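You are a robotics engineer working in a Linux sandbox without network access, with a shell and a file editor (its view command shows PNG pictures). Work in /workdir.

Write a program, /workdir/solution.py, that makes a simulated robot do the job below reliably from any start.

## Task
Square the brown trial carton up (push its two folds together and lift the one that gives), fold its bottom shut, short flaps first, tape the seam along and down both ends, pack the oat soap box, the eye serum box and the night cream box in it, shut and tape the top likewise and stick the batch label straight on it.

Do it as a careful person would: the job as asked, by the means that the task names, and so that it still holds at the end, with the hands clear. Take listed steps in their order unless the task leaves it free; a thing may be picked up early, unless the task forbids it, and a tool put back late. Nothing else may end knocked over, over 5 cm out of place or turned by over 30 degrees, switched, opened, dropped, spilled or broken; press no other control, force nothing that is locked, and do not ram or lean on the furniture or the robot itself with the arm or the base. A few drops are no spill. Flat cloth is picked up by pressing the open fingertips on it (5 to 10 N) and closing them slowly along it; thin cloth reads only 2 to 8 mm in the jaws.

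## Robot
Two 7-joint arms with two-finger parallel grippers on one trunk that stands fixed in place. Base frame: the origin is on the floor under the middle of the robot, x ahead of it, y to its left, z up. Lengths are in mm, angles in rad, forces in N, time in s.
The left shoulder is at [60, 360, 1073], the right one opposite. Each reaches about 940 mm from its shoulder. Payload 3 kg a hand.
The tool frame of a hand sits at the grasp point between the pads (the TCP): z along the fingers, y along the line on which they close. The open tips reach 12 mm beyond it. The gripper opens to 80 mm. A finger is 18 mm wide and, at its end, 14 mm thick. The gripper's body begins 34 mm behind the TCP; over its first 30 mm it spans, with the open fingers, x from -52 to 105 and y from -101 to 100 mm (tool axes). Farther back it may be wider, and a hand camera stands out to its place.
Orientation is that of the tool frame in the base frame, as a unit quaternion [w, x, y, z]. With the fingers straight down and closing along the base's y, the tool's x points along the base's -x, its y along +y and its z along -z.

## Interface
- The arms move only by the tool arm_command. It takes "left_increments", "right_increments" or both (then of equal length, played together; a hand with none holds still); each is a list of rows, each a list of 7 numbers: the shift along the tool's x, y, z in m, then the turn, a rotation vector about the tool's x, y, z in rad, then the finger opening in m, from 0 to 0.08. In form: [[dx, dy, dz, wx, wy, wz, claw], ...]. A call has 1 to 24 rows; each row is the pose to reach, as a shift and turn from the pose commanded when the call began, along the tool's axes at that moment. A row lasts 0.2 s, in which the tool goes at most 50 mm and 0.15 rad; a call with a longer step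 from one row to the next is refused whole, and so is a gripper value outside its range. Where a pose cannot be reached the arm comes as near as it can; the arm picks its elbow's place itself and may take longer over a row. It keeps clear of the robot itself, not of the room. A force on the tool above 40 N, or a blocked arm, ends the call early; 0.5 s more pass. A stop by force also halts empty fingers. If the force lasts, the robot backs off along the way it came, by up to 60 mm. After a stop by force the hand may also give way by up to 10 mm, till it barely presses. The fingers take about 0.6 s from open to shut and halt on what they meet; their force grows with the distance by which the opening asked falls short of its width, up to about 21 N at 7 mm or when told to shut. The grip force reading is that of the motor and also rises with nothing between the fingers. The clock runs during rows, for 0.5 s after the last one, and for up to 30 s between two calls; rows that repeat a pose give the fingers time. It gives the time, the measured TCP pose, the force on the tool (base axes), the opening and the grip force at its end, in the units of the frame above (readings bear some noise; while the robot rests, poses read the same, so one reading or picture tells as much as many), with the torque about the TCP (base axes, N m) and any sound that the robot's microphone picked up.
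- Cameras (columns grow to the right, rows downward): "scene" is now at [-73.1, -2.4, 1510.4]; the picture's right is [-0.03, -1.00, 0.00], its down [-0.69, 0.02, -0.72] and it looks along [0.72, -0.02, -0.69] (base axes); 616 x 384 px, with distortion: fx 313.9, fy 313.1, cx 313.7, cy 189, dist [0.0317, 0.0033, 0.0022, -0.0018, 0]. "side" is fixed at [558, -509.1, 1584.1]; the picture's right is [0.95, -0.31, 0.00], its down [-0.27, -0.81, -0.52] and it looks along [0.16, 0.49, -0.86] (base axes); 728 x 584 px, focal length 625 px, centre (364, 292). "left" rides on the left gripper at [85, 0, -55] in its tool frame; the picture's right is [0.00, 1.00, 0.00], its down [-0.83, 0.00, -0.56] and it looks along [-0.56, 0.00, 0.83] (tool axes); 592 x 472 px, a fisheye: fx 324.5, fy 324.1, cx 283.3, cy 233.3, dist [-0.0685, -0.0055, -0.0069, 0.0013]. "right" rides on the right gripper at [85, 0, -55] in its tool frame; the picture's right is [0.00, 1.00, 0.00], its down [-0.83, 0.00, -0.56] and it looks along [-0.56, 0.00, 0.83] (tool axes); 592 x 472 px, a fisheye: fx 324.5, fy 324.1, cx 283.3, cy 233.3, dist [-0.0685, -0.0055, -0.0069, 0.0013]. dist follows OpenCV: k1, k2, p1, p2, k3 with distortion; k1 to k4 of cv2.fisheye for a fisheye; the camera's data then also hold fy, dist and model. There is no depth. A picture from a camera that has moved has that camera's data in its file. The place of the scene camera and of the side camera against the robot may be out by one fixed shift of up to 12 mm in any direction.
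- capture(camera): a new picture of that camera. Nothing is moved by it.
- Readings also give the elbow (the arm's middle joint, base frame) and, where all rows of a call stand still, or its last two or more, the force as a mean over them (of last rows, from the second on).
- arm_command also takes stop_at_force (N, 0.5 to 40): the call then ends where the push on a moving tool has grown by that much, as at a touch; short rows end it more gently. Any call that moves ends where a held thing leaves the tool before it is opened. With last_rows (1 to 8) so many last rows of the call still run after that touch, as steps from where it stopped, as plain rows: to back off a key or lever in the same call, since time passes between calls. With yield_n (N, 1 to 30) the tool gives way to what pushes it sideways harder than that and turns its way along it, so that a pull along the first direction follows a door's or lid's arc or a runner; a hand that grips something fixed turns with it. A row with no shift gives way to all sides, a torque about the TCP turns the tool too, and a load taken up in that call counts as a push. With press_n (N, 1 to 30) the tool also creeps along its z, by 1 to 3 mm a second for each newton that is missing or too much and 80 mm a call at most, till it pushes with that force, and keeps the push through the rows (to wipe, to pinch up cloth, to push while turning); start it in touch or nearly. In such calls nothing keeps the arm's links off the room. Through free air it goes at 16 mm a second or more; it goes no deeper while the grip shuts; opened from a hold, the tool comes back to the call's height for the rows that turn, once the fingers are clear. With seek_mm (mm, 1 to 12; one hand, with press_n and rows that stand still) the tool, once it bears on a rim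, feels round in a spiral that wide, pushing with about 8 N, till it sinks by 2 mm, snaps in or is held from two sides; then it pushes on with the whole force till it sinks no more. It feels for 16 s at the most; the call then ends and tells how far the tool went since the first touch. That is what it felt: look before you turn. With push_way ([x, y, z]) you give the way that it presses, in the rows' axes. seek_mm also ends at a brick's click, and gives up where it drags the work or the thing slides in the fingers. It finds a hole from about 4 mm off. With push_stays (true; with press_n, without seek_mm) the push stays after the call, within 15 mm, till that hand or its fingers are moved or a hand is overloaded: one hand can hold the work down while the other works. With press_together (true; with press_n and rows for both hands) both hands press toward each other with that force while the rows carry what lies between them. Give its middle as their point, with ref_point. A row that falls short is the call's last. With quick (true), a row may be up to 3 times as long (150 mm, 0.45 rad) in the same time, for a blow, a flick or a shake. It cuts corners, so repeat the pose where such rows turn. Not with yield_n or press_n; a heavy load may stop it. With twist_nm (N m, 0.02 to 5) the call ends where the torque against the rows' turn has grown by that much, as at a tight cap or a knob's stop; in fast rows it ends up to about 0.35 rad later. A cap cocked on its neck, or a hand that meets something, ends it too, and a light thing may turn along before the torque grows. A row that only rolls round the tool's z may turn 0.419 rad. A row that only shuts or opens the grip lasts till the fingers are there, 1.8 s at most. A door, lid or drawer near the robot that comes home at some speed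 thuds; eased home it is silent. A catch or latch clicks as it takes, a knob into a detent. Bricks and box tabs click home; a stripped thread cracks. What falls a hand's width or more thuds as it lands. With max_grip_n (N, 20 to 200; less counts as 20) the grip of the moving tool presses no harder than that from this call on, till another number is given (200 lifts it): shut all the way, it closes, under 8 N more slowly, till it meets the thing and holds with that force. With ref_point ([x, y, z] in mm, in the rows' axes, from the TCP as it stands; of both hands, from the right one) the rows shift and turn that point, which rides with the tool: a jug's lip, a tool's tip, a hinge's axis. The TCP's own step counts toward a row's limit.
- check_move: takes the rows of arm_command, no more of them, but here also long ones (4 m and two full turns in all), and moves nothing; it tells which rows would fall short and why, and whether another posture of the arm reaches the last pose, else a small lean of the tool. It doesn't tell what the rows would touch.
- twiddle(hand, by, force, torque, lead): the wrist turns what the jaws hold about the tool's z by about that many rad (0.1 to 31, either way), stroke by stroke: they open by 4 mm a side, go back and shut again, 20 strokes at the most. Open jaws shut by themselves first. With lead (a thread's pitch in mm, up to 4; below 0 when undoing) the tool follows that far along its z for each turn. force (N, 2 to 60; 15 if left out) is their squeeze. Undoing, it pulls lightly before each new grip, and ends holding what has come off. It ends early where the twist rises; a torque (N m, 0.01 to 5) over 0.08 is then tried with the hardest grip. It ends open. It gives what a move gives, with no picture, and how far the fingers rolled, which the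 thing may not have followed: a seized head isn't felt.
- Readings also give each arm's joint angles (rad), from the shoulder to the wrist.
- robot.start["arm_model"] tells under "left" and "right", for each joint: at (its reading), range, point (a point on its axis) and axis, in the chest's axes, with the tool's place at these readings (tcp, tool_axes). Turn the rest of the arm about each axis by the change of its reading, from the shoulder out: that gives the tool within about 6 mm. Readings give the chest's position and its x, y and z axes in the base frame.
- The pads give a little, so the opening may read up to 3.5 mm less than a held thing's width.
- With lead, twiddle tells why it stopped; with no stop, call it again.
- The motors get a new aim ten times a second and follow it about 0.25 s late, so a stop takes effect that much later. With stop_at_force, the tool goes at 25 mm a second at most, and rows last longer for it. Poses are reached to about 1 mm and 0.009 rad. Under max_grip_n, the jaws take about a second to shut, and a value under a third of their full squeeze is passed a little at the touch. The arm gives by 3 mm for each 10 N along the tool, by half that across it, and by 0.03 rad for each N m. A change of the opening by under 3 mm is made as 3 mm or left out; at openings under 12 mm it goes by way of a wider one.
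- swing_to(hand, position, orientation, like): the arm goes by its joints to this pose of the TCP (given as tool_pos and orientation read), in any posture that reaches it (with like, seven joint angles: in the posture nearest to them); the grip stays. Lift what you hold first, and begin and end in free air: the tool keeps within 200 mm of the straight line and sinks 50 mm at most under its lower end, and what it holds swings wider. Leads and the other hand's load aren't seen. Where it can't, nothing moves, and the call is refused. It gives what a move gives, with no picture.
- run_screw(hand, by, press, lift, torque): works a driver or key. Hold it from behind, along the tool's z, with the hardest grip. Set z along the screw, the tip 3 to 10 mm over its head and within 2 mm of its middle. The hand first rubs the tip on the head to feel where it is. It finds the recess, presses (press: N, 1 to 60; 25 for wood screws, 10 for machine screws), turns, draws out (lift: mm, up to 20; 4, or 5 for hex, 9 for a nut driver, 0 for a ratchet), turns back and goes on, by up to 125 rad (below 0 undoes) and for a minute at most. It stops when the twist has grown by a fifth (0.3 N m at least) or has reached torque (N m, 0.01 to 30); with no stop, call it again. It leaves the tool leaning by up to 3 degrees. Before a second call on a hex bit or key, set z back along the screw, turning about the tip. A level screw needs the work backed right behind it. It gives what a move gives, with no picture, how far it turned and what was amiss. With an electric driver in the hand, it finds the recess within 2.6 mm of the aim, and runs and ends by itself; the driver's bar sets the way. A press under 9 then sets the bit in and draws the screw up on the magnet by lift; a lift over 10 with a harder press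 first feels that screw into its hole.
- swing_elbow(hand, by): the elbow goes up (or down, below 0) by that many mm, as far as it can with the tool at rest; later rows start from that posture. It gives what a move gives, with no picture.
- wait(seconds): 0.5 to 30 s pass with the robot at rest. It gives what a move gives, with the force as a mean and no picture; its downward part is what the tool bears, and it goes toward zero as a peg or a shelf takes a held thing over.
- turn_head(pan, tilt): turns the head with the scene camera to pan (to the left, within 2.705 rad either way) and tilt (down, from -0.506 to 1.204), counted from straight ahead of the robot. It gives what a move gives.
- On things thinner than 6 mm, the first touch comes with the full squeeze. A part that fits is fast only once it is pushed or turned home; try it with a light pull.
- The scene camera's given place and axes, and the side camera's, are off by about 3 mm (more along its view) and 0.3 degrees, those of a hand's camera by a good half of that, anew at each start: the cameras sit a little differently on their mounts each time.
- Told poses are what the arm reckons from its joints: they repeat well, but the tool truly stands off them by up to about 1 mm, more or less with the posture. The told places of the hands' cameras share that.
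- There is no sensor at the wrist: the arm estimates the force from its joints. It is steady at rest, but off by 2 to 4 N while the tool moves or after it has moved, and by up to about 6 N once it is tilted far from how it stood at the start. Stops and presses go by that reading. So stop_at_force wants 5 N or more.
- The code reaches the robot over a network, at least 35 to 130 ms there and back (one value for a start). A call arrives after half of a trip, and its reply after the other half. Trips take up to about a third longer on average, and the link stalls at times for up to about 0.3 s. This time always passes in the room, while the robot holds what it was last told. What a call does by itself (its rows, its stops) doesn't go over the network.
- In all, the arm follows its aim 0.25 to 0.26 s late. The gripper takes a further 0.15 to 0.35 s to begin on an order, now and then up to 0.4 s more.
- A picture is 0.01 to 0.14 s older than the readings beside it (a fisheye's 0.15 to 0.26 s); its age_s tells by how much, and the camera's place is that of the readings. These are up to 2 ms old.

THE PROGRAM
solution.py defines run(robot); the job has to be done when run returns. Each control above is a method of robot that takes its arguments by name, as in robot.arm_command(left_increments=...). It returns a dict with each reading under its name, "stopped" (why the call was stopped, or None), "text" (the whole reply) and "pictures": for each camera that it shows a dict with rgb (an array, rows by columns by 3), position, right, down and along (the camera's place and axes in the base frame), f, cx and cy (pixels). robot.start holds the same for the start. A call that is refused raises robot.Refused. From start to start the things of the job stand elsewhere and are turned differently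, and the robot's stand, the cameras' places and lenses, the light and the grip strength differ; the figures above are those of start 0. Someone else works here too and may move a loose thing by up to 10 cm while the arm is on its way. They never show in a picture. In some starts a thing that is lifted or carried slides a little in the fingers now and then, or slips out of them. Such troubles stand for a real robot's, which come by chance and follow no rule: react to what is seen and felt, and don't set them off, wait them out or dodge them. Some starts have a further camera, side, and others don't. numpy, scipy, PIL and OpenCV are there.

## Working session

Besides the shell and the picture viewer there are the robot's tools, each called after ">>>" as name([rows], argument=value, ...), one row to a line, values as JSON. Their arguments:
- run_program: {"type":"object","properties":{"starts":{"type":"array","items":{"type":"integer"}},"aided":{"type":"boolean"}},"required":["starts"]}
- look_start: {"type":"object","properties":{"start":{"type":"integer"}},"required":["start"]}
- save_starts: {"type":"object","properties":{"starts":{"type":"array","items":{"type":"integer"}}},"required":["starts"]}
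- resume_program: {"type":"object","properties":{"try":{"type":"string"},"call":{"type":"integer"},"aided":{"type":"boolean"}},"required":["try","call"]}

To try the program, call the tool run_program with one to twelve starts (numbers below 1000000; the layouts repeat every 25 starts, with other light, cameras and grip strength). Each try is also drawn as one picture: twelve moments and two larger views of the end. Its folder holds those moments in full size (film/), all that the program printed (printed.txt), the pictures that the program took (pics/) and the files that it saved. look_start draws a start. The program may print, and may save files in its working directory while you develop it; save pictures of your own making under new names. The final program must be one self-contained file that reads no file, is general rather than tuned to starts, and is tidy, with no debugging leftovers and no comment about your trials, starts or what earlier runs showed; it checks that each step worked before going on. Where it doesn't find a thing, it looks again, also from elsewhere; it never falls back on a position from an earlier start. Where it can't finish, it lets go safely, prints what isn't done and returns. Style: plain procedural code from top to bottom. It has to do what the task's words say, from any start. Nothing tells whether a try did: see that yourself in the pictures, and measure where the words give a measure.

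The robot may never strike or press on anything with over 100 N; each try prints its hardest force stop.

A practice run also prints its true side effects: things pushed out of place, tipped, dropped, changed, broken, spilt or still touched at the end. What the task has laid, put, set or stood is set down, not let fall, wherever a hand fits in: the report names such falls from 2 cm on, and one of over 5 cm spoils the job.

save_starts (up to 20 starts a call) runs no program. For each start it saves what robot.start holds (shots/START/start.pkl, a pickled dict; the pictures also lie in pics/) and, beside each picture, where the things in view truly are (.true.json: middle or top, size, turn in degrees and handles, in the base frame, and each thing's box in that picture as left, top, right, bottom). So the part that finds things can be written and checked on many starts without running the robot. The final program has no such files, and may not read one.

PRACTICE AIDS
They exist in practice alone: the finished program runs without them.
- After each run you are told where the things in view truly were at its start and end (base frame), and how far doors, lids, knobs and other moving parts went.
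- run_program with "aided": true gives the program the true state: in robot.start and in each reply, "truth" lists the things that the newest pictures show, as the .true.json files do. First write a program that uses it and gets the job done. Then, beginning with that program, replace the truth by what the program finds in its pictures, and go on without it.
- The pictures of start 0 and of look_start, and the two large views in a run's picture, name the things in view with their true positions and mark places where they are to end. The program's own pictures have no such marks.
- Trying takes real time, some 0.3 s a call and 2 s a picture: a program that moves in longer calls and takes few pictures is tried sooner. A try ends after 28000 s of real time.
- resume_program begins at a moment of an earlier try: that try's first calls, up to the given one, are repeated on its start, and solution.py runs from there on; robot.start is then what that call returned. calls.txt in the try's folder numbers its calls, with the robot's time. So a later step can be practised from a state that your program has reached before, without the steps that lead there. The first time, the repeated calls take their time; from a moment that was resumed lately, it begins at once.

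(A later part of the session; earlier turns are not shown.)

```bash
cd /workdir/src; ls; wc -l *.py; cat a_motion.py
```

```text
a_motion.py
arms.py
b_vision.py
c_boxes.py
d_erect.py
e_tape.py
ed.py
f_pack.py
g_label.py
lint.py
mk.py
off.py
overlay.py
trace.txt
z_run.py
   300 a_motion.py
    52 arms.py
   402 b_vision.py
   222 c_boxes.py
   409 d_erect.py
   392 e_tape.py
     9 ed.py
    73 f_pack.py
   115 g_label.py
    15 lint.py
    21 mk.py
    33 off.py
    98 overlay.py
    94 z_run.py
  2235 total
"""Erects, tapes, packs, shuts and labels a carton with two arms.

Lengths are in mm and angles in degrees, in the base frame. A pose is (position, rotation matrix).
A step that cannot be finished raises RuntimeError; run() then lets go and says what is left.
"""
import contextlib
import itertools
import re

import cv2
import numpy as np
from scipy.spatial.transform import Rotation

HANDS = ("left", "right")
X, Y, UP = np.eye(3)
TABLE = 730.0
TIP = 12.6                        # from the TCP to the ends of the fingers
LENGTH, WIDTH = 223.0, 153.0      # the carton, from the middle of a wall to that of the opposite one
WALL, FLAP, CARD = 101.0, 75.0, 3.0
END = (LENGTH + CARD) / 2         # from its middle to the outside of an end wall
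FLAT = 372.0                      # the flat carton, from fold to fold
FEEDER_TOP = TABLE + 75
ROLLER = np.array([-191.5, -32.5, -15.4])      # the tape gun's roller, from the hand that holds it, in the gun's axes
COCKED = 7.5                      # that hand's lean on the handle, whose end so rests against it under the gun's weight
SAG = 1.5                         # how far the gun's weight turns that hand when the gun is level
LEG = 44.0                        # how far the roller runs down each end wall
LABEL_OUT = 33.0                  # from the seam to the middle of the label
BOXES = {"oat soap box": ("orange", (80.0, 52.0, 30.0)),
         "eye serum box": ("teal", (100.0, 34.0, 34.0)),
         "night cream box": ("purple", (52.0, 52.0, 40.0))}
# How a box is packed: its side of the seam, how far from the seam its middle and the TCP go, the tilt of the hand
# and the height at which its foot is let go.
STOWED = {"oat soap box": (1, 30.0, 22.0, -30.0, TABLE + 4),
          "night cream box": (-1, 44.0, 27.0, -27.0, TABLE + 9),
          "eye serum box": (1, 16.0, 16.0, -30.0, TABLE + 43)}
PARKED = {"oat soap box": 65.0, "night cream box": 158.0, "eye serum box": 265.0}      # from the table's front edge
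CLEAR = 940.0                          # the height at which a hand passes over the boxes and the upright carton
SLANT = 39.0                           # the azimuth of the seam while the flaps are folded and taped
BOTTOM_UP, UPRIGHT = 907.5, 834.0      # the height of the long flaps' hinges as the carton stands
OPEN, SPREAD, FOLDED, SHUT = (0, 0), (-41, 0), (44, 90), (90, 90)      # how far the long and short flaps are bent in
ELBOW_OUT = [-1.9, 0.83, 1.97, 2.27, -0.77, 1.36, 0.45]      # joint angles of an arm at rest
ELBOW_UP = [-0.15, -0.24, 0.0, 2.32, 0.0, 1.07, -0.15]

S = {}                            # the robot, its last reply, the poses and openings last asked, what is known


# ---------------------------------------------------------------- geometry

def vec(*numbers):
    return np.array(numbers, float)


def unit(v):
    return np.asarray(v, float) / np.linalg.norm(v)


def sin(degrees):
    return np.sin(np.radians(degrees))


def cos(degrees):
    return np.cos(np.radians(degrees))


def wrap(degrees, period=360.0):
    return (degrees + period / 2) % period - period / 2


def heading(degrees):
    return vec(cos(degrees), sin(degrees), 0)


def azimuth(v):
    return np.degrees(np.arctan2(v[1], v[0]))


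def level(p, z):
    return vec(p[0], p[1], z)


def turned(axis, degrees):
    return Rotation.from_rotvec(unit(axis) * np.radians(degrees)).as_matrix()


def axes(z, x):
    """Tool orientation with the fingers along z and the camera on the side of x."""
    z = unit(z)
    x = unit(x - z * np.dot(x, z))
    return np.column_stack([x, np.cross(z, x), z])


def facing(way, tilt=0.0):
    """Fingers down and the camera toward the azimuth way; the wrist leans that way by tilt."""
    return axes(-UP * cos(tilt) - heading(way) * sin(tilt), heading(way))


def by_tip(p, r):
    """The pose that has the ends of the fingers at p."""
    return p - TIP * r[:, 2], r


def shoulder(hand):
    return S["chest"] + vec(60, 360 if hand == "left" else -360, 0)


def in_reach(hand, pose, stretch=703):
    """Tells whether the wrist stays within stretch of the shoulder. At 719 the arm is straight."""
    back = shoulder(hand) - (pose[0] - 207 * pose[1][:, 2])
    along = back @ pose[1][:, 2]
    return np.hypot(along, np.sqrt(back @ back - along ** 2) - 88) < stretch


def roll_of(hand, pose):
    """How far the wrist is rolled from the middle of its range."""
    lean = Rotation.align_vectors([-UP], [pose[1][:, 2]])[0].as_matrix()
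    middle = azimuth(pose[0] - shoulder(hand)) + (135 if hand == "left" else 225)
    return wrap(azimuth(lean @ pose[1][:, 0]) - middle), middle, Rotation.from_matrix(lean.T).as_rotvec()


def can_take(hand, pose):
    return in_reach(hand, pose) and abs(roll_of(hand, pose)[0]) < 155


def drawn_back(pose, by):
    return pose[0] - by * pose[1][:, 2], pose[1]


def drawn_in(hand, pose):
    """The pose itself, or the first one toward the shoulder, at the same height, that the arm reaches."""
    while not in_reach(hand, pose):
        pose = pose[0] + 5 * unit((shoulder(hand) - pose[0]) * [1, 1, 0]), pose[1]
    return pose


def lattice(x0, x1, y0, y1, z0, z1):
    lines = [np.linspace(a, b, 2 + int(abs(b - a) / 14)) for a, b in ((x0, x1), (y0, y1), (z0, z1))]
    return np.stack(np.meshgrid(*lines), -1).reshape(-1, 3)


def hand_points(pose, opening):
    """Points that fill a hand: its body, the block behind it, the camera, the flange and the fingers."""
    parts = [(-20, 20, -101, 101, -105, -34), (-53, -30, -16, 16, -82, -44), (76, 111, -13, 13, -80, -48),
             (-44, 44, -44, 44, -150, -110)]
    for side in (-1, 1):
        parts += [(-9, 9, side * opening / 2, side * (opening / 2 + 14), -8, TIP),
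                  (-9, 9, side * opening / 2, side * (opening / 2 + 27), -34, -15)]
    return pose[0] + np.vstack([lattice(*part) for part in parts]) @ pose[1].T


def room(points, blocks):
    """How far points stay from upright blocks, each given as (middle of its foot, azimuth, size)."""
    return min([(np.abs((points - p - UP * size[2] / 2) @ turned(UP, yaw)) - vec(*size) / 2).max(1).min()
                for p, yaw, size in blocks], default=np.inf)


# ---------------------------------------------------------------- moving

def measured(hand):
    w, x, y, z = S["last"][hand + "_orientation"]
    return vec(*S["last"][hand + "_tool_pos"]), Rotation.from_quat([x, y, z, w]).as_matrix()


def force(hand):
    return vec(*S["last"][hand + "_wrist_force"])


def gap(hand):
    return S["last"][hand + "_finger_gap"]


def need(good, trouble):
    if not good:
        raise RuntimeError(trouble)


def blend(a, b, t):
    turn = Rotation.from_matrix(a[1].T @ b[1]).as_rotvec()
    return a[0] + (b[0] - a[0]) * t, a[1] @ Rotation.from_rotvec(turn * t).as_matrix()


def rows_for(paths, step, turn):
    """Cuts each hand's list of poses into the same number of short steps."""
    dense = {hand: [] for hand in paths}
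    at = {hand: S["aim"][hand] for hand in paths}
    for k in range(max(map(len, paths.values()))):
        goal = {hand: path[min(k, len(path) - 1)] for hand, path in paths.items()}
        count = max(max(np.linalg.norm(goal[hand][0] - at[hand][0]) / step,
                        Rotation.from_matrix(at[hand][1].T @ goal[hand][1]).magnitude() / turn) for hand in paths)
        count = max(1, int(np.ceil(count - 1e-6)))
        for hand in paths:
            dense[hand] += [blend(at[hand], goal[hand], (i + 1) / count) for i in range(count)]
        at = goal
    return dense


def attempt(paths, step=40.0, turn=0.13, claw=None, **options):
    """Moves hands through lists of poses, in step with each other. Returns why they stopped early, or None."""
    if claw is not None:
        S["claw"].update({hand: float(np.clip(claw, 0, 80)) for hand in paths})
    dense = rows_for(paths, step, turn)
    for first in range(0, len(next(iter(dense.values()))), 24):
        part = {hand: [S["aim"][hand]] + poses[first:first + 24] for hand, poses in dense.items()}
        rows = {hand + "_increments": [
            [*map(float, poses[0][1].T @ (p - poses[0][0]) / 1000),
             *map(float, Rotation.from_matrix(poses[0][1].T @ r).as_rotvec()), S["claw"][hand] / 1000]
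            for p, r in poses[1:]] for hand, poses in part.items()}
        S["last"] = S["robot"].arm_command(**rows, **options)
        S["sounds"] += re.findall(r"\w+", " ".join(re.findall(r"heard:(.*)", S["last"]["text"])))
        why = S["last"]["stopped"] or ("out of reach" if "out of reach" in S["last"]["text"] else None)
        for hand, poses in part.items():
            if why and "lies on the row's line" in why:
                row = int(re.search(r"row (\d+)", why).group(1))
                near = poses[max(0, row - 3):row + 1]
                fine = [blend(a, b, t) for a, b in zip(near, near[1:]) for t in np.linspace(0, 1, 41)]
                S["aim"][hand] = min(fine, key=lambda pose: np.linalg.norm(pose[0] - measured(hand)[0]))
            else:
                S["aim"][hand] = measured(hand) if why or "press_n" in options else poses[-1]
        if why:
            for hand in HANDS:
                if hand not in paths and "force" in why:
                    S["aim"][hand] = measured(hand)
            return why
    return None


def follow(paths, **options):
    why = attempt(paths, **options)
    need(why is None, f"a move was stopped ({why})")


def move(hand, p=None, r=None, **options):
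    aim = S["aim"][hand]
    follow({hand: [(aim[0] if p is None else p, aim[1] if r is None else r)]}, **options)


def shift(hand, by, **options):
    move(hand, S["aim"][hand][0] + by, **options)


def both(pairs, **options):
    """Moves the two hands through a list of (left pose, right pose)."""
    follow({"left": [pair[0] for pair in pairs], "right": [pair[1] for pair in pairs]}, **options)


def feel(hand, p, newtons=6.0, step=5):
    """Moves slowly toward p. Tells whether the hand met something on the way."""
    why = attempt({hand: [(p, S["aim"][hand][1])]}, step=step, stop_at_force=newtons)
    need(why is None or "force" in why, f"a move was stopped ({why})")
    return why is not None


def pause(seconds):
    S["last"] = S["robot"].wait(seconds=seconds)


def route(hand, pose, height):
    """Poses that lead up to a height, across and down to a pose, rolling the wrist the way that it can go."""
    start = S["aim"][hand]
    ends = [(level(p, max(p[2], height)), r) for p, r in (start, pose)]
    (roll0, middle0, lean0), (roll1, middle1, lean1) = roll_of(hand, ends[0]), roll_of(hand, ends[1])
    way0, way1 = middle0 + roll0, middle1 + roll1
    across = [(ends[0][0] + (ends[1][0] - ends[0][0]) * t,
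               Rotation.from_rotvec(lean0 + (lean1 - lean0) * t).as_matrix() @ facing(way0 + (way1 - way0) * t))
              for t in (0.25, 0.5, 0.75)]
    return [*[drawn_in(hand, stop) for stop in (ends[0], *across, ends[1])], pose]


def swing(hand, pose, posture=ELBOW_UP):
    """Takes a hand to a pose by the joints of its arm, which comes to a posture."""
    x, y, z, w = map(float, Rotation.from_matrix(pose[1]).as_quat())
    for p in pose[0] + [0 * UP, 25 * UP, 50 * UP]:
        with contextlib.suppress(S["robot"].Refused):
            S["last"] = S["robot"].swing_to(hand=hand, position=p.tolist(), orientation=[w, x, y, z], like=posture)
            S["aim"][hand] = p, pose[1]
            return
    raise RuntimeError("the arm finds no way to swing over")


def travel(hand, pose, height, **options):
    """Follows the route to a pose; where a joint comes to its end on the way, the arm swings over from high up."""
    why = attempt({hand: route(hand, pose, height)}, **options)
    if why == "out of reach":
        start, end = [drawn_in(hand, (level(p, max(p[2], 1080)), r)) for p, r in (S["aim"][hand], pose)]
        attempt({hand: [start]}, **options)
        swing(hand, end)
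        why = attempt({hand: [pose]}, **options)
    need(why is None, f"a move was stopped ({why})")


def travel_both(pair, height, **options):
    follow({hand: route(hand, pose, height) for hand, pose in zip(HANDS, pair)}, **options)


def rest(*hands, posture=ELBOW_UP):
    """Takes hands out of the way and brings their arms back to the same posture each time."""
    poses = {hand: (vec(520, 430 if hand == "left" else -430, 1080), facing(180)) for hand in hands}
    why = attempt({hand: route(hand, pose, 1050) for hand, pose in poses.items()})
    need(why in (None, "out of reach"), f"a move was stopped ({why})")
    for hand, pose in poses.items():
        swing(hand, pose, posture)
```

```bash
cd /workdir/src; cat b_vision.py
```

```text
# ---------------------------------------------------------------- seeing

def project(picture, points):
    """Pixel places (column, row) of points, and whether they lie in the picture."""
    d = points - picture["position"]
    x, y, z = d @ picture["right"], d @ picture["down"], d @ picture["along"]
    k = picture.get("dist", np.zeros(5))
    if picture.get("model") == "fisheye":
        r = np.maximum(np.hypot(x, y), 1e-9)
        a = np.minimum(np.arctan2(r, z), 1.4)
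        scale = a * (1 + k[0] * a**2 + k[1] * a**4 + k[2] * a**6 + k[3] * a**8) / r
        u, v = x * scale, y * scale
        clear = (a < 0.93) & (v < 0.24)      # inside the lens's circle and above the hand's own fingers
    else:
        x, y = np.clip(x / np.maximum(z, 1e-3), -3, 3), np.clip(y / np.maximum(z, 1e-3), -3, 3)
        r2 = x * x + y * y
        scale = 1 + k[0] * r2 + k[1] * r2**2 + k[4] * r2**3
        u = x * scale + 2 * k[2] * x * y + k[3] * (r2 + 2 * x * x)
        v = y * scale + k[2] * (r2 + 2 * y * y) + 2 * k[3] * x * y
        clear = z > 0
    column, row = picture["f"] * u + picture["cx"], picture.get("fy", picture["f"]) * v + picture["cy"]
    rows, columns = picture["rgb"].shape[:2]
    return column, row, clear & (column >= 1) & (column < columns - 2) & (row >= 1) & (row < rows - 2)


def colours_at(picture, points):
    column, row, seen = project(picture, points)
    return cv2.remap(picture["rgb"], column.astype(np.float32), row.astype(np.float32), cv2.INTER_LINEAR), seen


def snapshot(camera):
    """A new picture, with the colour that the grey table has in it."""
    if camera != "scene":
        pause(0.5)
    picture = dict(S["robot"].capture(camera=camera)["pictures"][camera])
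    if camera == "right":
        picture["position"] = picture["position"] - S["aim"]["right"][1] @ S["camera error"]
    return with_grey(picture)


def with_grey(picture):
    xs, ys = np.meshgrid(np.arange(610, 900, 4.0), np.arange(-550, 850, 4.0))
    rgb, seen = colours_at(picture, np.dstack([xs, ys, np.full_like(xs, TABLE)]))
    rgb = rgb[seen & (rgb.min(2) > 70)].astype(float)
    tint = 1 - rgb.min(1) / rgb.max(1)
    dull = rgb[tint <= np.percentile(tint, 10) + 0.08] if len(rgb) > 200 else np.full((1, 3), 150.0)
    picture["grey"] = np.median(dull, axis=0)
    return picture


def chart(picture, origin, across, along, size, grain):
    """The picture redrawn on a plane round origin: columns run across, rows along, grain mm to a cell.

    Its colours are given against the table's grey; "burnt" counts the channels of a cell that are overexposed.
    """
    us, vs = [np.arange(-half, half + grain / 2, grain) for half in size]
    points = origin + us[None, :, None] * across + vs[:, None, None] * along
    rgb, seen = colours_at(picture, points)
    rgb = cv2.GaussianBlur(rgb.astype(np.float32), (0, 0), 0.8)
    burnt, rgb = (rgb > 244).sum(2), (rgb + 4) / (picture["grey"] + 4)
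    return {"eye": vec(*picture["position"]), "points": points, "seen": seen, "grain": grain, "across": across,
            "along": along, "light": rgb.mean(2), "red": np.log(rgb[..., 0] / rgb[..., 1]),
            "yellow": np.log(rgb[..., 1] / rgb[..., 2]), "burnt": burnt}


def from_above(picture, middle, size, grain, z=TABLE):
    """A chart of the level plane z, round the place where middle shows against that plane."""
    eye = vec(*picture["position"])
    return chart(picture, eye + (middle - eye) * (z - eye[2]) / (middle[2] - eye[2]), X, Y, size, grain)


def tinted(view, colour):
    red, yellow, light, burnt = view["red"], view["yellow"], view["light"], view["burnt"]
    lit = view["seen"] & (light > 0.16)
    return lit & {"brown": (red * 0.5 + yellow * 0.87 > 0.22) & (yellow > 0.15) & (red > 0.05),
                  "orange": (red > 0.2) & (red - 0.5 * yellow > 0.1) & (yellow > 0.08) | (yellow > 0.46) & (burnt > 0),
                  "tape": (red > 0.36) & (yellow > 0.5),
                  "teal": (red < -0.2) & (yellow > 0.3 * red),
                  "purple": (yellow < -0.17) & (red > 0.06),
                  "blue": (yellow < -0.12) & (red < -0.07) & (yellow < 0.45 * red),
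                  "pale": (np.hypot(red, yellow) > 0.09) & ((light > 1.05) | (burnt > 0)),
                  "grey": np.hypot(red, yellow) < 0.15,
                  "white": (np.hypot(red, yellow) < 0.2) & ((light > 1.2) | (burnt == 3))}[colour]


def patches(view, mask, join=0.0, least=100.0):
    """The parts of a mask, largest first; those less than join apart count as one."""
    mask = cv2.morphologyEx(mask.astype(np.uint8), cv2.MORPH_OPEN, np.ones((2, 2), np.uint8))
    size = 2 * int(join / view["grain"] / 2) + 1
    count, labels = cv2.connectedComponents(
        cv2.dilate(mask, cv2.getStructuringElement(cv2.MORPH_ELLIPSE, (size, size))))
    areas = np.bincount(labels[mask > 0], minlength=count) * view["grain"] ** 2
    return [(labels == k) & (mask > 0) for k in np.argsort(-areas) if k and areas[k] >= least]


def filled(mask):
    """The convex outline of a mask, filled."""
    hull = cv2.convexHull(cv2.findNonZero(mask.astype(np.uint8)))
    return cv2.fillConvexPoly(np.zeros(mask.shape, np.uint8), hull, 1) > 0


def raised(view, point, z):
    """Where the line of sight through a point of a chart passes the height z."""
    return view["eye"] + (point - view["eye"]) * (z - view["eye"][2]) / (point[2] - view["eye"][2])


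def shadow(view, parts):
    """The cells of a chart that convex parts, each given by its corners, would hide."""
    eye, corner = view["eye"], view["points"][0, 0]
    normal = np.cross(view["across"], view["along"])
    image = np.zeros(view["seen"].shape, np.uint8)
    for part in parts:
        d = part - eye
        d = eye - corner + d * ((corner - eye) @ normal / (d @ normal))[:, None]
        cells = np.clip(np.column_stack([d @ view["across"], d @ view["along"]]) / view["grain"], -9000, 9000)
        cv2.fillConvexPoly(image, cv2.convexHull(np.round(cells * 16).astype(np.int32)), 255, cv2.LINE_AA, 4)
    return cv2.erode(image, np.ones((3, 3), np.uint8)) / np.float32(510) + image / np.float32(510)


def fit(view, mask, trusted, shape, guess, blurs=(12, 5, 2)):
    """The numbers for which shape(*numbers) best covers a mask, and the share of the two that then agrees."""
    numbers, target = vec(*guess), mask.astype(np.float32)
    for blur in blurs:
        def misfit(values):
            return cv2.GaussianBlur((shadow(view, shape(*values)) - target) * trusted, (0, 0),
                                    blur / view["grain"])[::2, ::2].ravel()
        for _ in range(8):
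            now = misfit(numbers)
            slopes = np.column_stack([(misfit(numbers + d) - now) / 0.7 for d in 0.7 * np.eye(len(numbers))])
            change = -np.linalg.solve(slopes.T @ slopes + 1e-3 * np.eye(len(numbers)), slopes.T @ now)
            numbers += change / max(1.0, np.abs(change).max() / (2 * blur))
            if np.abs(change).max() < 0.04 * blur:
                break
    drawn = shadow(view, shape(*numbers)) > 0.5
    return numbers, (drawn & mask & trusted).sum() / max(1, ((drawn | mask) & trusted).sum())


def block(x, y, yaw, size, bottom=TABLE):
    """The corners of an upright block."""
    return np.array([vec(x, y, bottom + c * size[2]) + heading(yaw) * a * size[0] + heading(yaw + 90) * b * size[1]
                     for a in (-0.5, 0.5) for b in (-0.5, 0.5) for c in (0, 1)])


def over_table(view, margin=8.0):
    points = view["points"]
    return view["seen"] & (points[..., 0] > S["front"] + margin) & (points[..., 1] > S["edge"] + margin)


def look_down(hand, p, height, way=180.0):
    """A picture of the hand's camera from above p, or from as near to there as the arm reaches."""
    travel(hand, drawn_in(hand, (level(p, height), facing(way))), height)
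    return snapshot(hand)


def overview(picture):
    return chart(picture, vec(760, 150, TABLE), X, Y, (300, 800), 3.0)


def table_edges(picture):
    """The x of the table's front edge and the y of its right edge."""
    view = overview(picture)
    bare = tinted(view, "grey") & (view["light"] > 0.6)
    xs, ys = view["points"][0, :, 0], view["points"][:, 0, 1]
    rise = np.cumsum(bare[(ys > -330) & (ys < 620)].mean(0)[::-1] - 0.22)[::-1]
    front = xs[np.argmax(rise)]
    rise = np.cumsum(bare[ys < 0][:, (xs > front + 20) & (xs < front + 300)].mean(1)[::-1] - 0.4)[::-1]
    return front, ys[np.argmax(rise)]


def spot_box(picture, name):
    """Roughly where a box lies, from a picture of the whole table; None if it does not show."""
    colour, size = BOXES[name]
    view = overview(picture)
    mask = tinted(view, colour) & over_table(view, -10) & (view["points"][..., 0] < 990)
    found = [raised(view, view["points"][part].mean(0), TABLE + 0.8 * size[2]) for part in patches(view, mask, 30, 400)]
    found = [p for p in found if p[1] < S["edge"] + 750]
    return found[0] if found else None


def fit_box(view, mask, length, width, height):
    """The box that has this outline, lying on its face or on its side; None if neither fits."""
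    middle = raised(view, view["points"][mask].mean(0), TABLE + height / 2)
    (_, _), (a, b), slant = cv2.minAreaRect(cv2.findNonZero(mask.astype(np.uint8)))
    tries = []
    for size, doubt in (((length, width, height), 0.0), ((length, height, width), 0.03)):
        for more in (0, 45, 90, 135) if length == width else (90 * (a < b),):
            (x, y, yaw), share = fit(view, mask, view["seen"], lambda x, y, yaw: [block(x, y, yaw, size)],
                                     (*middle[:2], slant + more), (5, 2))
            if view["seen"][shadow(view, [block(x, y, yaw, size)]) > 0.5].mean() > 0.9:
                tries.append((share - doubt, (vec(x, y, TABLE), yaw, size)))
        if tries and max(share for share, _ in tries) > 0.9:
            break
    share, box = max(tries, key=lambda result: result[0], default=(0, None))
    return box if share > 0.8 else None


def locate_box(picture, name, near):
    """A box as (middle of its foot, azimuth of its length, size as it lies); None if it does not show in full.

    Glare may bleach its glossy top, so pale or white cells that touch its colour are tried as parts of it.
    """
    colour, size = BOXES[name]
    view = from_above(picture, level(near, TABLE + size[2]), (200, 200), 1.25)
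    found = patches(view, tinted(view, colour) & over_table(view, -30), 36, 300)
    pale, white = tinted(view, "pale") & over_table(view, 0), tinted(view, "white")
    for glare in (pale, pale | white, white) if found else ():
        parts = cv2.connectedComponents((found[0] | glare).astype(np.uint8))[1]
        box = fit_box(view, filled(np.isin(parts, parts[found[0]])), *size)
        if box:
            return box
    return None


def carton_mask(view, near, within):
    """The brown patch that is the carton, with its holes and slits closed."""
    around = np.linalg.norm(view["points"][..., :2] - near[:2], axis=2) < within
    brown = (tinted(view, "brown") & over_table(view) & around).astype(np.uint8)
    size = 2 * int(4 / view["grain"]) + 1
    brown = cv2.morphologyEx(brown, cv2.MORPH_CLOSE, np.ones((size, size), np.uint8))
    found = patches(view, brown, 0, 8000)
    if not found:
        return None
    outline = cv2.findContours(found[0].astype(np.uint8), cv2.RETR_EXTERNAL, cv2.CHAIN_APPROX_SIMPLE)[0]
    return cv2.drawContours(np.zeros(brown.shape, np.uint8), outline, -1, 1, -1) > 0


def locate_flat(picture):
    """The middle of the flat carton and the azimuth from its right fold to its left; None if it does not show."""
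    view = overview(picture)
    mask = carton_mask(view, vec(720, S["edge"] + 550), 520)
    if mask is None:
        return None
    middle = view["points"][mask].mean(0)
    slant = wrap(cv2.minAreaRect(cv2.findNonZero(mask.astype(np.uint8)))[2], 90) + 90
    view = chart(picture, middle, X, Y, (230, 260), 2.0)
    mask = carton_mask(view, middle, 260)
    if mask is None:
        return None
    size = (FLAT, WALL + 2 * FLAP - 1, 8)
    (x, y, yaw), share = fit(view, mask, over_table(view), lambda x, y, yaw: [block(x, y, yaw, size)],
                             (*middle[:2], slant))
    return (vec(x, y, TABLE), yaw) if share > 0.9 else None


def look_from(hand, eye, way=0.0, tilt=-21.0):
    """A picture taken with the hand's camera at eye; by default it looks straight down."""
    r = facing(way, tilt)
    pose = drawn_in(hand, (eye - r @ vec(85, 0, -55), r))
    travel(hand, pose, max(pose[0][2] - 60, CLEAR))
    return snapshot(hand)


def fit_carton(picture, corners, guess):
    """Fits the outline of corners(x, y, ...) to that of the carton against the bare table, as fit() does.

    A small brown patch that stands out from the outline, such as a box lying against it, is left out.
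    """
    view = chart(picture, vec(720, guess[1], TABLE), X, Y, (180, 380), 1.6)
    trusted = over_table(view, 14) & (view["points"][..., 0] < 872) & (view["points"][..., 1] > S["edge"] + 115)
    found = patches(view, tinted(view, "brown") & trusted, 8, 8000)
    if not found:
        return guess, 0.0
    mask = filled(found[0])
    middle = raised(view, view["points"][mask].mean(0), corners(*guess)[:, 2].max() - 20)
    start = guess[:2] if np.linalg.norm(middle[:2] - guess[:2]) < 45 else middle[:2]

    def parts(*values):
        return [corners(*values)]

    numbers, share = fit(view, mask, trusted, parts, (*start, *guess[2:]), (24, 10, 4, 2))
    near = cv2.dilate(shadow(view, parts(*numbers)), np.ones((7, 7))) > 0.5
    if 600 < (found[0] & ~near).sum() * view["grain"] ** 2 < 6500 and 0.82 < share < 0.96:
        print("    trimmed", numbers, round(share, 3))  #DEV
        numbers, share = fit(view, filled(found[0] & near), trusted, parts, numbers, (4, 2))
    print("    fit", numbers, round(share, 3))  #DEV
    return numbers, share


def lying_tube(x, y, yaw, angle):
    """The corners of the open carton on its side, its end walls at an angle to the table."""
    lean = (WIDTH * cos(angle) / 2) * heading(yaw)
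    bottom = block(x, y, yaw, (LENGTH + CARD - 1, WALL + 2 * FLAP - 4, 0))
    return np.vstack([bottom + lean, bottom - lean + UP * (WIDTH * sin(angle) + CARD)])


def lying_carton(x, y, yaw):
    """The corners of the carton on its side, with its bottom shut and its open top toward the robot."""
    return block(*(vec(x, y, 0) + (FLAP - CARD) / 2 * heading(yaw + 90))[:2], yaw,
                 (LENGTH + CARD, WALL + FLAP + 1, WIDTH + CARD))


def standing_carton(x, y, yaw, hinge, long, short):
    """The corners of the carton on one end, with the long and short flaps at its other end bent in by these angles."""
    return np.vstack([block(x, y, yaw, (LENGTH + CARD, WIDTH + CARD, hinge - TABLE)),
                      block(x, y, yaw, (LENGTH - 1, WIDTH + CARD - 2 * FLAP * sin(long), 0), hinge + FLAP * cos(long)),
                      block(x, y, yaw, (LENGTH + CARD - 2 * FLAP * sin(short), WIDTH - 5, 0),
                            hinge - 4 + FLAP * cos(short))])


def tape_shows(picture, middle, across, along, reach):
    """Whether a band on both sides of a line is redder than the card beside it, up to reach from the middle."""
    view = chart(picture, middle, across, along, (56, reach), 2.0)
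    beside = np.median(np.hstack([view["red"][:, :9], view["red"][:, -9:]]), axis=1)
    bands = np.minimum(view["red"][:, 21:24].mean(1), view["red"][:, 33:36].mean(1))
    print(f"    tape seen {view['seen'].mean():.2f} min {(bands - beside).min():.2f} med {np.median(bands - beside):.2f}")  #DEV
    return np.mean(bands - beside > 0.05) > 0.92


def gun_handle(x, y, yaw, bottom):
    """The corners of the tape gun's handle; (x, y) is where the hand takes it."""
    return block(*(vec(x, y, 0) - 37 * heading(yaw))[:2], yaw, (127, 21, 30), bottom)


def handle_and_hub(x, y, yaw):
    hub = vec(x, y, TABLE + 55) + 88 * heading(yaw) + 25.5 * heading(yaw + 90)
    return [gun_handle(x, y, yaw, TABLE + 16), np.array([hub + 36 * heading(way) for way in range(0, 360, 20)])]


def gun_on_edge(x, y, yaw, side):
    """The handle, roll and tape of a gun on edge, with the roll over (x, y) and its plate to the left (1) or right."""
    rise, hub = (6.3, 56) if side > 0 else (20.5, 52)
    r = turned(UP, yaw) @ turned(Y, -rise) @ turned(X, 90 * side)
    outlines = [52 * heading(way) for way in range(0, 360, 20)], [vec(44, 28, 0), vec(113, -56, 0), vec(98, -66, 0)]
    parts = [block(-125, -25.5, 0, (127, 21, 30), -15),
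             *[np.array([p + half * UP for p in outline for half in (-24, 24)]) for outline in outlines]]
    return [vec(x, y, TABLE + hub) + part @ r.T for part in parts]


def edge_gun_in(view, blue):
    """A gun that stands on edge, as (place of its roll, azimuth, angle by which it is rolled); or None."""
    table = over_table(view) & (view["points"][..., 1] < S["edge"] + 1150)
    mask = tinted(view, "blue") | tinted(view, "tape") | tinted(view, "brown") & table
    mask = cv2.morphologyEx(mask.astype(np.uint8), cv2.MORPH_CLOSE, np.ones((9, 9), np.uint8)) > 0
    tries = []
    for handle, side, back in itertools.product(blue[:2], (1, -1), (0, 180)):
        _, (a, b), slant = cv2.minAreaRect(cv2.findNonZero(handle.astype(np.uint8)))
        yaw = wrap(slant + 90 * (a < b) + back)
        at = *(raised(view, view["points"][handle].mean(0), TABLE + 30) + 118 * heading(yaw))[:2], yaw
        drawn = shadow(view, gun_on_edge(*at, side)) > 0.5
        if (drawn & mask).sum() > 0.5 * drawn.sum():
            near = view["seen"] & (cv2.dilate(drawn.astype(np.uint8), np.ones((61, 61), np.uint8)) > 0)
            (x, y, yaw), share = fit(view, mask, near, lambda *at: gun_on_edge(*at, side), at, (8, 3))
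            print("    edge", vec(x, y, yaw), side, round(share, 2))  #DEV
            tries.append((share, (vec(x, y, TABLE), yaw, 90 * side)))
    share, gun = max(tries, key=lambda result: result[0], default=(0, None))
    return gun if share > 0.75 else None


def flat_gun_in(view, blue):
    """A gun that lies flat, as (place where its handle is taken, azimuth, angle by which it is rolled); or None.

    The blue hub shows to the left of the blue handle's line; of an overturned gun, a part of it shows to the right.
    """
    for hub, handle in itertools.permutations(blue, 2):
        p, q = view["points"][hub].mean(0), view["points"][handle].mean(0)
        _, (a, b), slant = cv2.minAreaRect(cv2.findNonZero(handle.astype(np.uint8)))
        aside = wrap(azimuth(p - q) - slant - 90 * (a < b), 180)
        slender = max(a, b) > max(1.6 * min(a, b), 90 / view["grain"])
        if slender and 100 < np.linalg.norm(p - q) < 175 and abs(aside) < 32:
            yaw, overturned = azimuth(p - q) - aside, aside < -8
            guess = *(q + 40 * heading(yaw))[:2], yaw
            if overturned:
                bare = view["seen"] & ((view["points"] - q) @ heading(yaw) < 30)
                (x, y, yaw), share = fit(view, handle, bare, lambda *at: [gun_handle(*at, TABLE + 6)], guess, (5, 2))
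            else:
                (x, y, yaw), share = fit(view, hub | handle, view["seen"], handle_and_hub, guess, (5, 2))
            print("    gun", vec(x, y, yaw), round(share, 2), overturned, true("blue tape gun"))  #DEV
            if share > (0.75 if overturned else 0.6):
                return vec(x, y, TABLE), yaw, 180 * overturned
    return None


def locate_gun(picture):
    """The tape gun's place, its azimuth toward the roll and how far it is rolled from lying on its plate; or None."""
    view = chart(picture, vec(750, S["edge"] + 900, TABLE + 50), X, Y, (260, 380), 1.25)
    blue = [filled(part) for part in patches(view, tinted(view, "blue"), 4, 400)[:5]]
    flat = flat_gun_in(view, blue)
    return flat if flat and not flat[2] else edge_gun_in(view, blue) or flat


def label_in(view, way):
    """The middle of the label in a level chart and the azimuth of its blue end, which is roughly way; or None."""
    for part in patches(view, tinted(view, "white"), 0, 2000)[:4]:
        outline = cv2.findContours(part.astype(np.uint8), cv2.RETR_EXTERNAL, cv2.CHAIN_APPROX_SIMPLE)[0]
        solid = cv2.drawContours(np.zeros(part.shape, np.uint8), outline, -1, 1, -1)
        mask = cv2.morphologyEx(solid, cv2.MORPH_OPEN, cv2.getStructuringElement(cv2.MORPH_ELLIPSE, (13, 13))) > 0
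        if mask.any():
            _, (a, b), slant = cv2.minAreaRect(cv2.findNonZero(mask.astype(np.uint8)))
            *middle, z = view["points"][filled(mask)].mean(0)
            (x, y, yaw), share = fit(view, filled(mask), view["seen"], lambda *at: [block(*at, (100, 76, 0), z)],
                                     (*middle, way + wrap(slant + 90 * (a < b) - way, 180)), (4, 2))
            print("    white", vec(x, y, yaw), round(share, 2), true("batch label"))  #DEV
            if share > 0.85:
                return vec(x, y, z) + 7 * heading(yaw), yaw
    return None


def locate_label(picture):
    """The middle of the label on its feeder and the azimuth from its free end inward; None if it does not show."""
    return label_in(chart(picture, vec(700, S["edge"] + 870, FEEDER_TOP), X, Y, (220, 220), 1.0), 0.0)
```

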